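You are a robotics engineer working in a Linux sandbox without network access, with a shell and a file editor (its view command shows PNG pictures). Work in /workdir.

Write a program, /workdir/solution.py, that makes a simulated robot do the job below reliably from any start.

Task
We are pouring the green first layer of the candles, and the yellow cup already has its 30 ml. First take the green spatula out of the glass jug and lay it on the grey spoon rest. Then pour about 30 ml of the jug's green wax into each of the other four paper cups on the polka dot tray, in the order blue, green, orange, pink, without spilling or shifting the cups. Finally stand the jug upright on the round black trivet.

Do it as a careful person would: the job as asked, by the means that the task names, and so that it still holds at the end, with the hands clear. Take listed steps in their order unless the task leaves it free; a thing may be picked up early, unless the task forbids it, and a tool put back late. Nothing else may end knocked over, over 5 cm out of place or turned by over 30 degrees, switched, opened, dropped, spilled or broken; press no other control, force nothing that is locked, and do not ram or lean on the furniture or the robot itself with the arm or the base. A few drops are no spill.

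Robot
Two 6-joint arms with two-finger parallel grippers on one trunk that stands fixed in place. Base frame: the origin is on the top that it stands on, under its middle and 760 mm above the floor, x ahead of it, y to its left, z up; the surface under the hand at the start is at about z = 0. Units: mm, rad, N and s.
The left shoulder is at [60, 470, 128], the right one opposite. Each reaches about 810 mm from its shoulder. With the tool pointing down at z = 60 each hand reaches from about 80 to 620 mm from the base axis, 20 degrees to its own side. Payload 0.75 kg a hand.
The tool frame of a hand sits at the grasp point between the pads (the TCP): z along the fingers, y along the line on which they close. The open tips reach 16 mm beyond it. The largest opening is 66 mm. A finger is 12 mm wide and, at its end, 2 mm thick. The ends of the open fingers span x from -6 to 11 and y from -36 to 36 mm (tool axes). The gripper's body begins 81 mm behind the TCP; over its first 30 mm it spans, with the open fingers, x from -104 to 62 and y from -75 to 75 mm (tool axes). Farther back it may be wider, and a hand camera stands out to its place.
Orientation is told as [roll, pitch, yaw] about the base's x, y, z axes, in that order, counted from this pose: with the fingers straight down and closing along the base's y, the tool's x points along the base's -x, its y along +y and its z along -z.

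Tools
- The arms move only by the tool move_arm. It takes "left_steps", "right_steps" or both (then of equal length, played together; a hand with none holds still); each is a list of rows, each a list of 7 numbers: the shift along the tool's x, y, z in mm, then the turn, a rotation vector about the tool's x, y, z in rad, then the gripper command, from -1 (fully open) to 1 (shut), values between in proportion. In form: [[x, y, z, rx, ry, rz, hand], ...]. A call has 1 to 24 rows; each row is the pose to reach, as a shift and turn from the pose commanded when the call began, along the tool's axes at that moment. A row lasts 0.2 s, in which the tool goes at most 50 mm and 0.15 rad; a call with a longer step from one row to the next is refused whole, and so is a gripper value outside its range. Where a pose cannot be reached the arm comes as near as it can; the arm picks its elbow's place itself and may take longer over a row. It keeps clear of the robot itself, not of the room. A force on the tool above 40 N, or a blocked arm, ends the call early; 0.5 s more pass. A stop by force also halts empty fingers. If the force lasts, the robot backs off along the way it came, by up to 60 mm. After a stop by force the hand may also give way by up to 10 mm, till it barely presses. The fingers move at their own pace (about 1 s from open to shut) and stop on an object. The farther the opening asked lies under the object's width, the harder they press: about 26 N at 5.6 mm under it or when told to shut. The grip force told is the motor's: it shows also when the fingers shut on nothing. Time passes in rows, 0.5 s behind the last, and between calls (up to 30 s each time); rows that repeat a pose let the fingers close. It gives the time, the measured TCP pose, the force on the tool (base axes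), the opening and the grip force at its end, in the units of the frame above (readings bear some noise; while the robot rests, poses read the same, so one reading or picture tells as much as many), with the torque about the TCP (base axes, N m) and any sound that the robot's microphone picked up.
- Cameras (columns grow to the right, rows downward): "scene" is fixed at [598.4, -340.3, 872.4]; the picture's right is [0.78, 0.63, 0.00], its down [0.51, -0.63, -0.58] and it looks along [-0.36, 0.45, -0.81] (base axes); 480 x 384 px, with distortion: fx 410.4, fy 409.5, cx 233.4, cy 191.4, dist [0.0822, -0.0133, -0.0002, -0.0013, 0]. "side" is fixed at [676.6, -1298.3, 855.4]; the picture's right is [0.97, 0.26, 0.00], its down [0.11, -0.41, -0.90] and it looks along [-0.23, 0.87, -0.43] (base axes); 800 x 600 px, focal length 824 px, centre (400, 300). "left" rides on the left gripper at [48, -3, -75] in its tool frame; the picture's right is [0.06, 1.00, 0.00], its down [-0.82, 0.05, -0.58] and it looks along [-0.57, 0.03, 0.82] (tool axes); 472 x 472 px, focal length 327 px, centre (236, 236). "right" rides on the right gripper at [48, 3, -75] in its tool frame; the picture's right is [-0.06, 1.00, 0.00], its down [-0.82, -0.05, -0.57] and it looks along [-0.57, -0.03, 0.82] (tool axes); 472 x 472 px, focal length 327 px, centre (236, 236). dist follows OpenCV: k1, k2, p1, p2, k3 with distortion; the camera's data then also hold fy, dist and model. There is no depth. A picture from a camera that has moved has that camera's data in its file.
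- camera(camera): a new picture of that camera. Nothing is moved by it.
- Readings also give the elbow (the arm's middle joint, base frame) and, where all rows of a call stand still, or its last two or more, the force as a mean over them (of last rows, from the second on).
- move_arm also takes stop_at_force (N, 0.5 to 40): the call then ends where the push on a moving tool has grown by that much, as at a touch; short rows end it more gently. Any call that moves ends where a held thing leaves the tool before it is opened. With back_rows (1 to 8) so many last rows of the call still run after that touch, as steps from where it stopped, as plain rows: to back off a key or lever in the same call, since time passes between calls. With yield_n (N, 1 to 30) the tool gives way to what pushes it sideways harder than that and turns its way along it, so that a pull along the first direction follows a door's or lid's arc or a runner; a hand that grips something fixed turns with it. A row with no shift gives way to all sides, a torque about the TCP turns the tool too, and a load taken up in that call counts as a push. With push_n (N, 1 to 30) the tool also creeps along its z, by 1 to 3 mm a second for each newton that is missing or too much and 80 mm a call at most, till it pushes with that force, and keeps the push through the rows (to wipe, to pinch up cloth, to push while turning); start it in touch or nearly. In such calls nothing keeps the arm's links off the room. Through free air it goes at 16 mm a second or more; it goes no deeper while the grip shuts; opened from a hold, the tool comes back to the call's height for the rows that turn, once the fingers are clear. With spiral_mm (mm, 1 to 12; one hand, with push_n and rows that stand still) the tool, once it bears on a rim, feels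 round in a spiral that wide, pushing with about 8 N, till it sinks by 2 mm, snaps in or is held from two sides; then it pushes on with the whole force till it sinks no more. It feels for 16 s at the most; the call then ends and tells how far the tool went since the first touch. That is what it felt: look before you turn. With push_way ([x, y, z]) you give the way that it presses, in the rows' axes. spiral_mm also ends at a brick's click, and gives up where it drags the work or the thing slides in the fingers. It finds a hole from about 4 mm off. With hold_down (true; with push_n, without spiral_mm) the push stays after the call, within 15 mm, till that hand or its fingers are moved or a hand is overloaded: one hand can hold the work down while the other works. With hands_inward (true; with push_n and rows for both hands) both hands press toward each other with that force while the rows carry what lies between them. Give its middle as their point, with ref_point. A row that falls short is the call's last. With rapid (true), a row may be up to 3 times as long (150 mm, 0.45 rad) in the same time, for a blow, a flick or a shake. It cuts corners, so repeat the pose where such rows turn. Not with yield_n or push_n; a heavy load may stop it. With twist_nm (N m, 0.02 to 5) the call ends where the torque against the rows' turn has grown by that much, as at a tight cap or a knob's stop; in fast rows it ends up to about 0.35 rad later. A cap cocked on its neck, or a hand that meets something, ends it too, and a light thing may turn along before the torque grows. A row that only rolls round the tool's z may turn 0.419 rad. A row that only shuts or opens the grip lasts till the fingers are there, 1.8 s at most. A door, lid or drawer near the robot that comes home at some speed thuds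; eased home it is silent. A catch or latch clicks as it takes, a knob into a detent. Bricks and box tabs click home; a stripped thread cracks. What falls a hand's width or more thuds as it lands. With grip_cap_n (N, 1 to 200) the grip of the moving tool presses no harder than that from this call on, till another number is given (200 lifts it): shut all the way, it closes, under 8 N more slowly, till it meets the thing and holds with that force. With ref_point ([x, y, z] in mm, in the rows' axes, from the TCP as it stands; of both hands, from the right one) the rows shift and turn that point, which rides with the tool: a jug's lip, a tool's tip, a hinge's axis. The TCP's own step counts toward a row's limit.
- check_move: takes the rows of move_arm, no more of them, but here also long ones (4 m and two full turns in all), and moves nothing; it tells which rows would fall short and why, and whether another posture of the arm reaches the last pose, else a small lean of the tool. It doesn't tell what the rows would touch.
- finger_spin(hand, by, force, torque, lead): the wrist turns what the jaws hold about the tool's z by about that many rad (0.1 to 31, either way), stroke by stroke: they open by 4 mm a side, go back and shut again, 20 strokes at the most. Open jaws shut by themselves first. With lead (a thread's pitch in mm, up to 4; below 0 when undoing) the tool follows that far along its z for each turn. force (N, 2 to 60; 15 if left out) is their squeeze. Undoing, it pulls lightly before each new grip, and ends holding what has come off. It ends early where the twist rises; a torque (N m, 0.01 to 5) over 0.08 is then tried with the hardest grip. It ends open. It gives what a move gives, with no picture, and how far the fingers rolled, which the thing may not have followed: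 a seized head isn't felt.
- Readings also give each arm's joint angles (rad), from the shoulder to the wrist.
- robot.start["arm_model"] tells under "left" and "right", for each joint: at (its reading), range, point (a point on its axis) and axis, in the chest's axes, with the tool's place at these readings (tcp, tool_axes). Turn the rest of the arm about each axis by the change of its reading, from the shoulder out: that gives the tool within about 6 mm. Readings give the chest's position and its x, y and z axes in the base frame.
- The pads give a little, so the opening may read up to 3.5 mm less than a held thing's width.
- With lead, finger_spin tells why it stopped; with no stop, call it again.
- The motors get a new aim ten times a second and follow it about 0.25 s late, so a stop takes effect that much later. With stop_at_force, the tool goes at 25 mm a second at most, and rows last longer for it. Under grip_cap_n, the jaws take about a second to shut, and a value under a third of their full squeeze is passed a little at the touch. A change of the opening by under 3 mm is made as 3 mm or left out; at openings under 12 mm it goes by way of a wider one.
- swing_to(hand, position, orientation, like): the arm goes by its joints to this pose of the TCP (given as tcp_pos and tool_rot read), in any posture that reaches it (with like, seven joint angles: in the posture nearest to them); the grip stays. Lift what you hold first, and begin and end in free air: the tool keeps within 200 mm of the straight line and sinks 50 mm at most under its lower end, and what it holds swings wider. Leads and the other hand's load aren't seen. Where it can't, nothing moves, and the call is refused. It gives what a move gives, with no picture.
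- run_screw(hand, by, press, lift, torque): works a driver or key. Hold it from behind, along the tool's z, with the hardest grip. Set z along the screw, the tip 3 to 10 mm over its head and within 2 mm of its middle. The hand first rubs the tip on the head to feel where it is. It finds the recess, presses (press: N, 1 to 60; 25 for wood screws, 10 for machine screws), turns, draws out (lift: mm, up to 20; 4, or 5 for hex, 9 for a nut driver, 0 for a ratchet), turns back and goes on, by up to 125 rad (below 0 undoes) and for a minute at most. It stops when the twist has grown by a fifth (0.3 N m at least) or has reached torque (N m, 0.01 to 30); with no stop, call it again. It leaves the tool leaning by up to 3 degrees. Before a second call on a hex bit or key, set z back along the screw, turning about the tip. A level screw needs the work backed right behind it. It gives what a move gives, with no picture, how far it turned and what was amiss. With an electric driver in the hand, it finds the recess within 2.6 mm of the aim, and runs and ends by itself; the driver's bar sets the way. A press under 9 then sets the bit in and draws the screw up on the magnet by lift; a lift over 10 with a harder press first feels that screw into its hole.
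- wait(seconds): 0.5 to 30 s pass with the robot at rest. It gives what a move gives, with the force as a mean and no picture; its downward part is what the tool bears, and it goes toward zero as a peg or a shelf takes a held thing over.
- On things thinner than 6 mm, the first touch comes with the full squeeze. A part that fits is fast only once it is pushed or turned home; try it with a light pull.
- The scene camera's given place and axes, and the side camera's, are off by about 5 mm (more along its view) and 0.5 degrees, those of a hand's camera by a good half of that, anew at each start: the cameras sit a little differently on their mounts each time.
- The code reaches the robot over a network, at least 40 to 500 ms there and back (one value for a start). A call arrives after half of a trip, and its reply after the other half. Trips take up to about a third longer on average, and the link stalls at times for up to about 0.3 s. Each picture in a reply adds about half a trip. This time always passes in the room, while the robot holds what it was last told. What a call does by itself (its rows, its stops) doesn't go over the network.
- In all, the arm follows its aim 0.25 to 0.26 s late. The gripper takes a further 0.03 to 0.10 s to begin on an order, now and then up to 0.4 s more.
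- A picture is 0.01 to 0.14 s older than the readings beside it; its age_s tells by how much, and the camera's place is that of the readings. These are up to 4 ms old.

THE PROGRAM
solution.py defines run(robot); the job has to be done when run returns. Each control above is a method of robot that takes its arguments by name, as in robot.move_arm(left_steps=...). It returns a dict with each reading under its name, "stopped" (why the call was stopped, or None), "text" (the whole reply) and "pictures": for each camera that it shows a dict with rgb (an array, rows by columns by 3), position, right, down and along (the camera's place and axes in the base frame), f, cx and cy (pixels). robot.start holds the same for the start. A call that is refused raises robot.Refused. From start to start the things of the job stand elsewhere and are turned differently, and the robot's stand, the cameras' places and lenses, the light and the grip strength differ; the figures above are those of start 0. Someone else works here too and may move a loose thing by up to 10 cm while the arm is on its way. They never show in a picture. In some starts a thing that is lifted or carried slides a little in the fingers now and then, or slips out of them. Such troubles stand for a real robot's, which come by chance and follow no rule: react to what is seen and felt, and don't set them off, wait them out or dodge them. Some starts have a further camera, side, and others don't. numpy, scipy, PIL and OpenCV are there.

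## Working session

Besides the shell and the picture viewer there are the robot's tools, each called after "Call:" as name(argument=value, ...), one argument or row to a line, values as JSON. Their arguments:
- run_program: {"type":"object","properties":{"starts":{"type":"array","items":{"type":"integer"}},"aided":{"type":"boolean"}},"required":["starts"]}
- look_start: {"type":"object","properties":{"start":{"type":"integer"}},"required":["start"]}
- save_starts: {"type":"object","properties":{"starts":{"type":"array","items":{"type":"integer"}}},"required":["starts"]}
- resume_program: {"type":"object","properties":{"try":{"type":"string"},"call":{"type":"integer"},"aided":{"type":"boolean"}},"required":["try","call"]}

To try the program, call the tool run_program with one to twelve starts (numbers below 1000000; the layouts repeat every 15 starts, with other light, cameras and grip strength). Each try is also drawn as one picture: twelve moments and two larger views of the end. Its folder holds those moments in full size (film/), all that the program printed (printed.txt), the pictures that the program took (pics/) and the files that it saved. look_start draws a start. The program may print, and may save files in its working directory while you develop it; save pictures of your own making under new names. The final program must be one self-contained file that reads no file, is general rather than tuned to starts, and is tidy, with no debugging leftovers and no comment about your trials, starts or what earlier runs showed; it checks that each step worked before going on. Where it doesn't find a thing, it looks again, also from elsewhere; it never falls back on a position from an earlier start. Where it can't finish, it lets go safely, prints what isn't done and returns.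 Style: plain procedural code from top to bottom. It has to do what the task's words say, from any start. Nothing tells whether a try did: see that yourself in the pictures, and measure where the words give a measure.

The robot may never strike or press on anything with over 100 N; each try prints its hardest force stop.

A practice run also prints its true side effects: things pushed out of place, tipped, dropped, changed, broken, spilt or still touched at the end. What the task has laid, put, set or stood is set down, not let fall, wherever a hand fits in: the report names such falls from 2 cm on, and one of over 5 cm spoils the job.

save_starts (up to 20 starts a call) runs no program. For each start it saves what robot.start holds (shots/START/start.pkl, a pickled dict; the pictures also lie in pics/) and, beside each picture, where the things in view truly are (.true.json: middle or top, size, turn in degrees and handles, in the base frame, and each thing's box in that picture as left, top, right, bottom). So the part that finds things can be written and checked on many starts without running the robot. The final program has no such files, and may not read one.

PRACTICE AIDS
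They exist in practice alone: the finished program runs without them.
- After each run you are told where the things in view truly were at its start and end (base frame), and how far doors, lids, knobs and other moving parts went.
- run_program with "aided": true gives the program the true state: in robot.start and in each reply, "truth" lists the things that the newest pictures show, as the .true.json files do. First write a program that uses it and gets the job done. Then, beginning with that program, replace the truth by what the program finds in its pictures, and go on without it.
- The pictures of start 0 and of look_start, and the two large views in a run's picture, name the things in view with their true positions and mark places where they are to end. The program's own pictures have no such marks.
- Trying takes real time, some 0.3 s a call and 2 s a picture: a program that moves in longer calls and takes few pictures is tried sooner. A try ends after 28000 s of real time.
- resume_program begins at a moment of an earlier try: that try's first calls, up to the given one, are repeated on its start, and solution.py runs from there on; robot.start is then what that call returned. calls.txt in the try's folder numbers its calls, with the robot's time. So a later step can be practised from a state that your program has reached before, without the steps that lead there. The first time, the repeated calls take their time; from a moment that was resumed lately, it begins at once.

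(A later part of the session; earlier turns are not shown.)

View /workdir/runs/030_start4321/film.png

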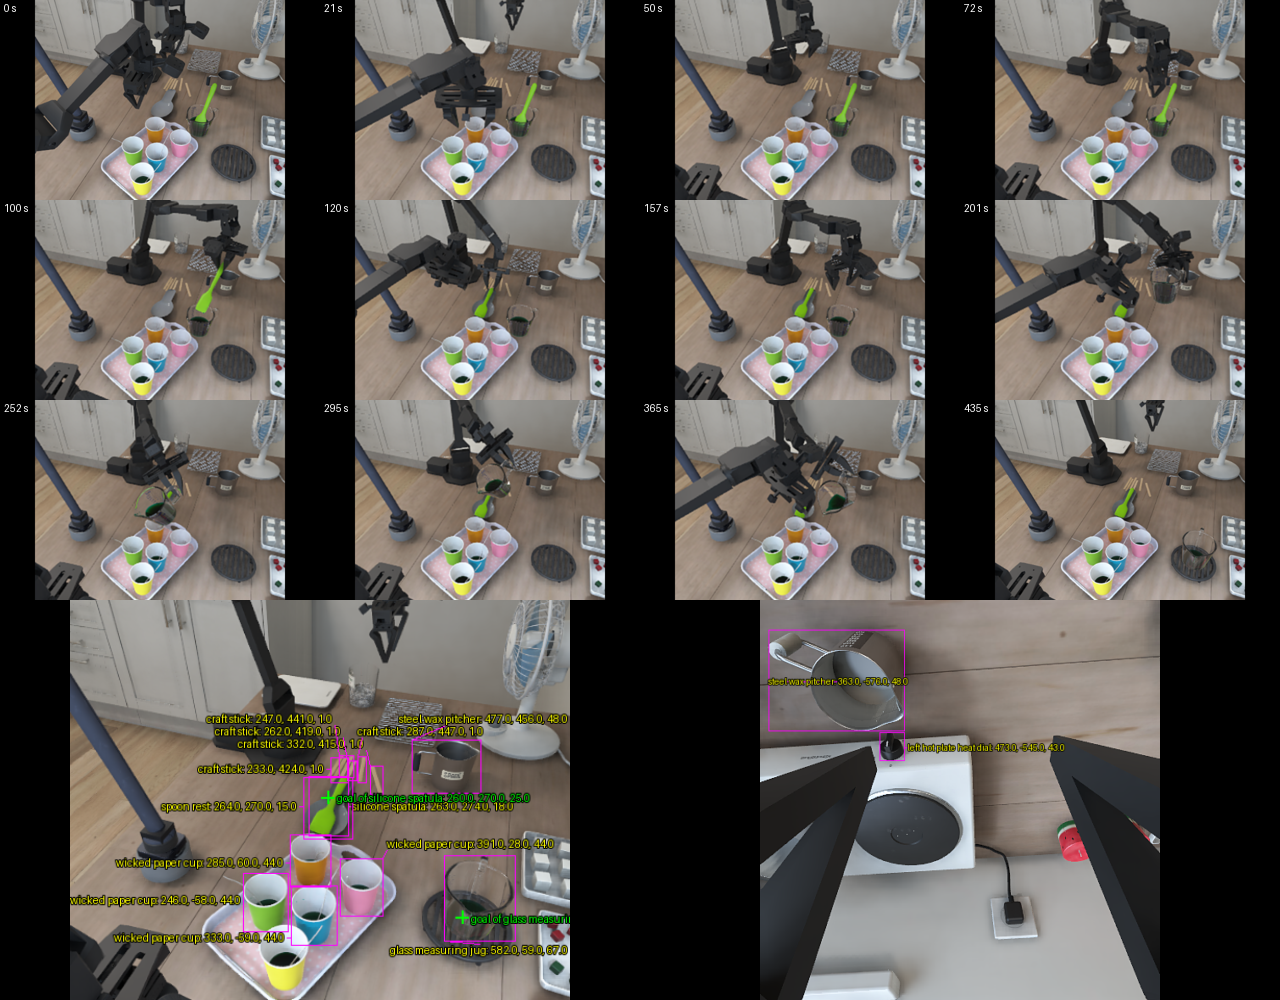

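View /tmp/end0.png

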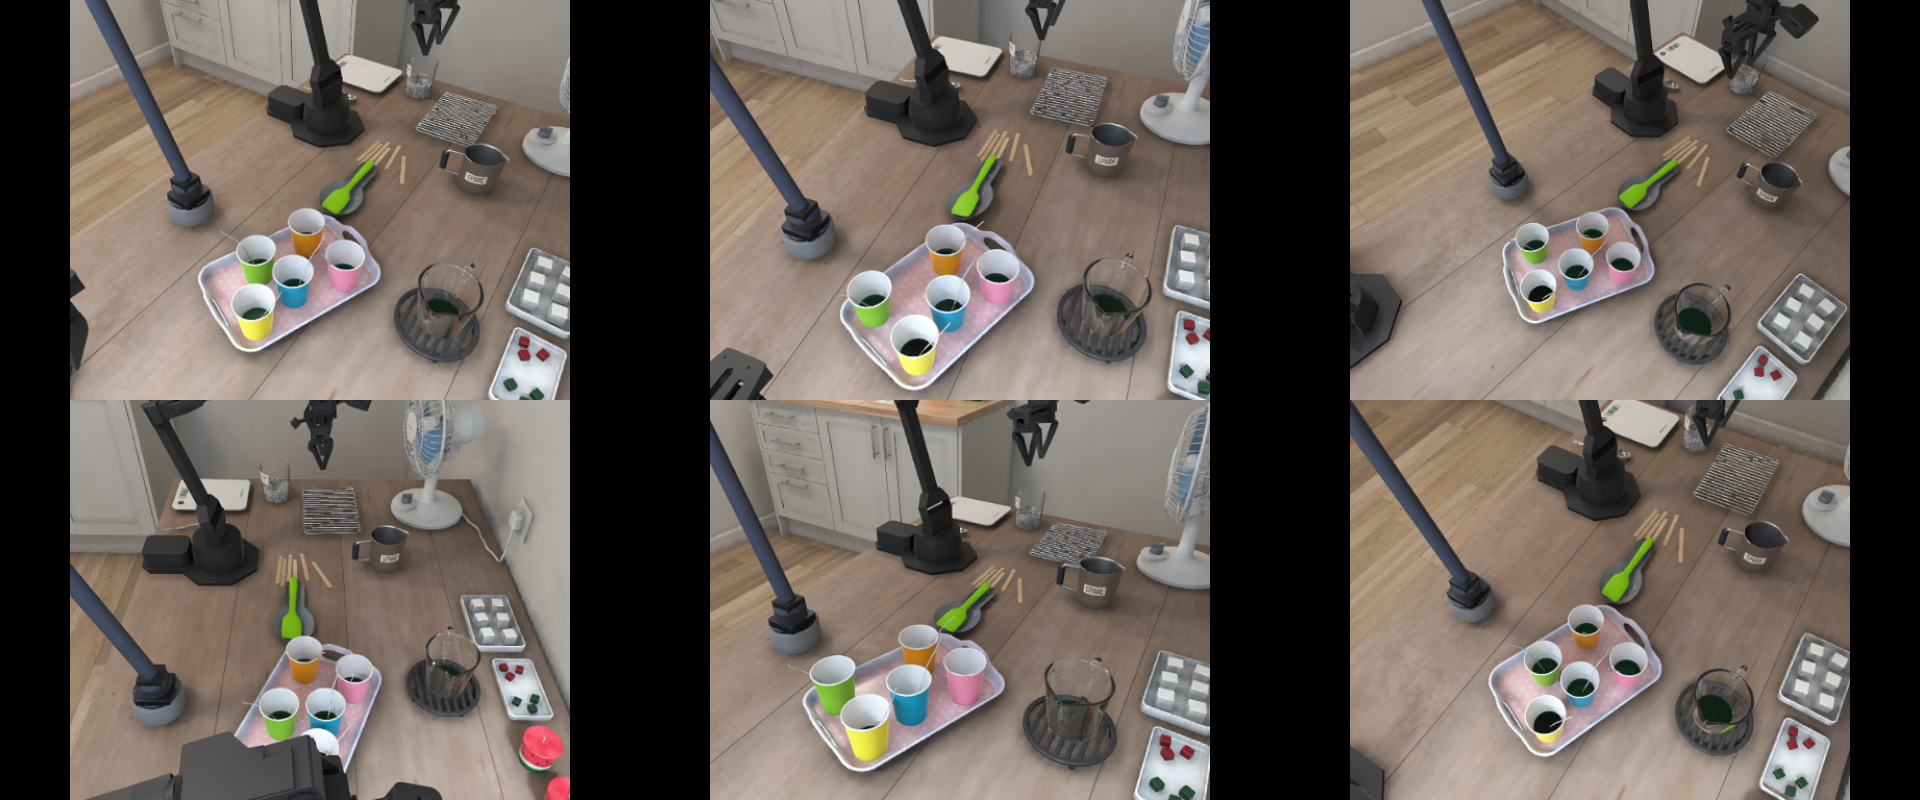

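View /tmp/end1.png

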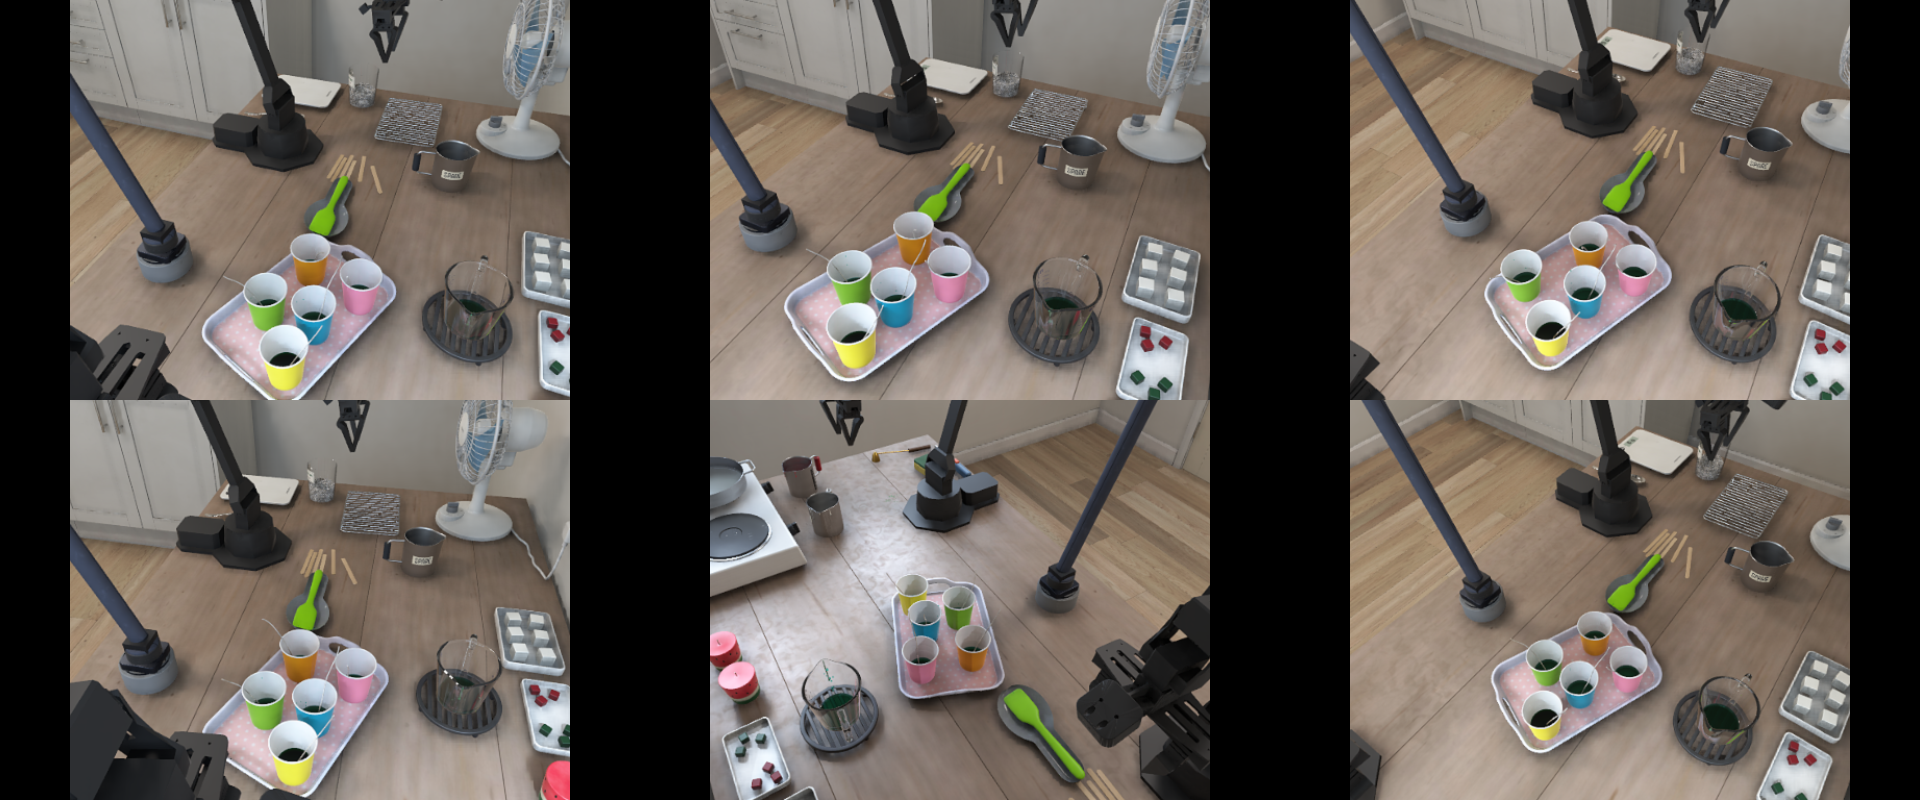

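```bash
cd /workdir && md5sum solution.py runs/030_start*/solution.py | awk '{print $1}' | sort | uniq -c; grep -nE "open\(|truth|dbg|imwrite|\.save\(|pickle|start[0-9]|trial|earlier run|TODO" solution.py; for d in runs/030_start*; do echo "$d: $(tr '\n' ';' < $d/printed.txt)"; done; python3 -m py_compile solution.py && echo compiled; grep -nE '^\s*#|"""' solution.py | head -200
```

```text
     13 cf892469ccf71b7a24a372535f33dfce
runs/030_start13579: blue cup: 30 ml;green cup: 30 ml;orange cup: 28 ml;pink cup: 29 ml;
runs/030_start150150: blue cup: 29 ml;green cup: 31 ml;orange cup: 30 ml;pink cup: 31 ml;
runs/030_start271828: blue cup: 29 ml;green cup: 29 ml;orange cup: 31 ml;pink cup: 30 ml;
runs/030_start314159: blue cup: 30 ml;green cup: 30 ml;orange cup: 28 ml;pink cup: 29 ml;
runs/030_start36900: blue cup: 32 ml;green cup: 31 ml;orange cup: 30 ml;pink cup: 29 ml;
runs/030_start424242: blue cup: 31 ml;green cup: 33 ml;orange cup: 31 ml;pink cup: 31 ml;
runs/030_start4321: blue cup: 30 ml;green cup: 28 ml;orange cup: 29 ml;pink cup: 28 ml;
runs/030_start56789: blue cup: 31 ml;green cup: 31 ml;orange cup: 31 ml;pink cup: 29 ml;
runs/030_start600613: blue cup: 30 ml;green cup: 30 ml;orange cup: 31 ml;pink cup: 31 ml;
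runs/030_start77777: blue cup: 28 ml;green cup: 29 ml;orange cup: 31 ml;pink cup: 29 ml;
runs/030_start8642: blue cup: 29 ml;green cup: 31 ml;orange cup: 28 ml;pink cup: 30 ml;
runs/030_start909091: blue cup: 30 ml;green cup: 29 ml;orange cup: 30 ml;pink cup: 29 ml;
compiled
1:"""Spatula onto the spoon rest, 30 ml of wax into each of four cups, jug onto the trivet.
6:"""
15:# The robot
35:# The job and the shapes of its things. The jug's frame has its origin under its axis and x toward the spout.
55:    """A step could not be done."""
58:# ---------------------------------------------------------------- geometry and kinematics
90:    """Fingers lean from straight down toward heading; the camera trails behind them."""
100:    """Tool position and axes, and each joint's point and axis, at the joint angles q."""
154:# ---------------------------------------------------------------- moving the arms
155:# Joint angles are the true ones: the readings plus the offsets found by calibrate().
158:    """How far (rad) a posture is from joint limits, the trunk, a straight elbow and a straight wrist."""
167:    """Joint angles for a tool pose, with the wrist's angle above zero; None if there are none."""
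184:    """Balls (x, y, z, radius) that enclose the hand and the forearm."""
207:    """Runs through the postures, one a row, and tells whether it got to the end. The trim makes up for
208:    sag and friction. While the right arm moves, a held jug is swirled a little to keep its wax stirred."""
235:    """Rows along the postures, at most pace mm long, that come to rest at the end of each call."""
247:    """The postures along the poses, starting near q; None if one of them is out of reach."""
259:    """The rows from the posture q to a pose, straight or in an arch so high; None if out of reach."""
268:    """The least slack on a path with the jug. Its load calls for a well bent elbow."""
273:    """Moves the left tool in a straight line."""
279:    """Trims the command until the tool is where it is meant to be."""
290:    """Leans each joint of the left arm toward the coming move until friction lets it follow."""
304:    """Goes to a posture with the wrist bent the other way; both ends must be high and free."""
317:    """Moves an empty hand to a posture, without dipping on the way."""
337:# ---------------------------------------------------------------- pictures
359:    """A camera's error is its mount's shift and turn, then the offsets of its arm's joints."""
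392:    """Hue, saturation and value where the points show; all 0 outside the picture."""
402:    """The posture in which the camera, looking so steeply down, sees the target so far above its middle."""
414:    """Takes a picture of the target, turned so far from the arm's own bearing, or as nearly so as the
415:    arm can while it keeps clear of the other arm and the balls to avoid. Gives a list of one view, or none."""
428:# ---------------------------------------------------------------- outlines
429:# An outline is a row of points, each with the way in which the picture gets brighter and its tangent.
432:    """A closed, anticlockwise outline that is brighter outside (sign 1) or inside (sign -1)."""
443:    """The outline whose upper half runs through the corners (x, y) from +x to -x."""
472:    """The best level places (p, R, score) for the outline near centre, from the views as seen from above."""
505:    """For each point of the outline: the edge's pixel within width, its normal, and whether there is one."""
529:    """The pose near (p, R) that lays the outline on the pictures' edges, and the share of it that lies on them.
530:    The spread tells how far the pose may be off, as a shift and a turn in the thing's own axes."""
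547:# ---------------------------------------------------------------- the cups, and calibration on them
570:    """The open fingers are what stays dark in all views. Keeps their mask and their tips' corners."""
587:    """Fits the cameras' errors and the cups' places to the rims' edges and the fingertips in all views."""
615:    """Finds the cups, and from them how the joints' readings and the cameras' mounts are off."""
637:# ---------------------------------------------------------------- finding things
649:    """Places all over the table, to look at one after the other."""
654:    """The three places within reach where the views, taken together, best suggest a thing."""
661:    """Finds the five cups, calibrates both arms on them, and notes where the other things seem to be."""
685:    """Where a thing may be: where it was last seen or glimpsed, where wider looks around there and then
686:    all over the table suggest, and at last anywhere."""
696:    """Looks for a thing until it has been seen from close by. Gives its pose and those views."""
712:    """Whether the views show the thing within so many mm and degrees of where it was last found."""
721:    """The millilitres in an upright cup or jug, from the height at which its far wall turns dark."""
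738:# ---------------------------------------------------------------- holding things
739:# S["hold"] is the left tool's pose in the frame of the thing that it holds.
760:    """Opens the left hand, draws it back along its fingers and lifts it."""
779:    """Moves the held thing straight to a pose."""
789:    """Lifts the thing just gripped in stages (p, R, pace), or puts it back if the arm cannot."""
804:# ---------------------------------------------------------------- the spatula
805:# The spatula's frame has x toward the end of its handle.
812:    """The pose of the spatula that leans in the jug, or None."""
828:    """The pose in which the spatula is let go: its blade in the bowl, its handle just over the trough."""
834:    """Chooses a hold that suits picking up and laying down. Gives the tool's pose and the posture above it."""
850:    """Grips the handle by its edges, lifts the blade straight up and lets it drip."""
874:    """Carries the spatula over the rest, sees how both lie, and lays it down."""
902:    """Whether blade and handle both lie low inside the rest's outline."""
923:# ---------------------------------------------------------------- the jug
930:    """The left arm together with the jug in its hand."""
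935:    """The cups, and the room that their wicks may take."""
940:    """The height of the lowest point of the jug's foot and spout."""
945:    """The jug with its lip over the cup, tilted so far, and just above the wicks."""
952:    """The way to a pose of the jug, arched where that keeps the wrist bent; None if there is none."""
968:    """Chooses the hold on the jug's handle. Gives the way down to its side, and the room that the lift needs."""
984:    """Grips the jug's handle from the side, with one finger through it, and lifts the jug."""
1013:    """Notes anew how the jug sits in the hand if it has slid so that its lip is off by more than within."""
1026:# ---------------------------------------------------------------- pouring
1027:# S["onset"] is the tilt at which wax is expected to leave the jug; S["heading"] and S["tilt"] are the jug's.
1030:    """The millilitres that leave the jug for each further degree."""
1035:    """Running wax stands lower at a cup's wall than still wax, by about so many millilitres."""
1040:    """The best heading of the jug at this cup, and the posture of the arm that watches."""
1060:    """Takes the jug back to where it arrived over the cup, at which tilt nothing runs."""
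1066:    """Turns the jug about its lip over the cup. A lip that is out of place is eased back on the way."""
1079:    """The cup's place in the view, or None if that is not within so many mm of where it was."""
1085:    """Looks at the jug's lip and into the cup. Gives its millilitres, and whether any wax shows in it."""
1099:    """Takes the jug out of the way and looks where the cups stand now."""
1113:    """Brings the jug's lip over the cup, and the right camera to where it sees both."""
1130:    """Tilts the jug in small steps, watching the cup, until the running wax nears its portion."""
1141:    """Brings the wax in a cup up to its portion."""
1163:# ---------------------------------------------------------------- setting the jug down
1166:    """Notes anew how the upright jug hangs: it may have slid, and rolled about the line between the pads."""
1178:    """The jug's turn that suits the arm best at this place, and the room that it needs on the way down."""
1194:    """Whether the jug stands upright near the trivet's middle."""
1203:    """Stands the jug on the trivet and draws the hand away."""
1231:# ---------------------------------------------------------------- the job
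1234:    """Tries a step until it has worked, five times at the most."""
1245:    """Puts back what the left hand still holds, and parks it."""
```

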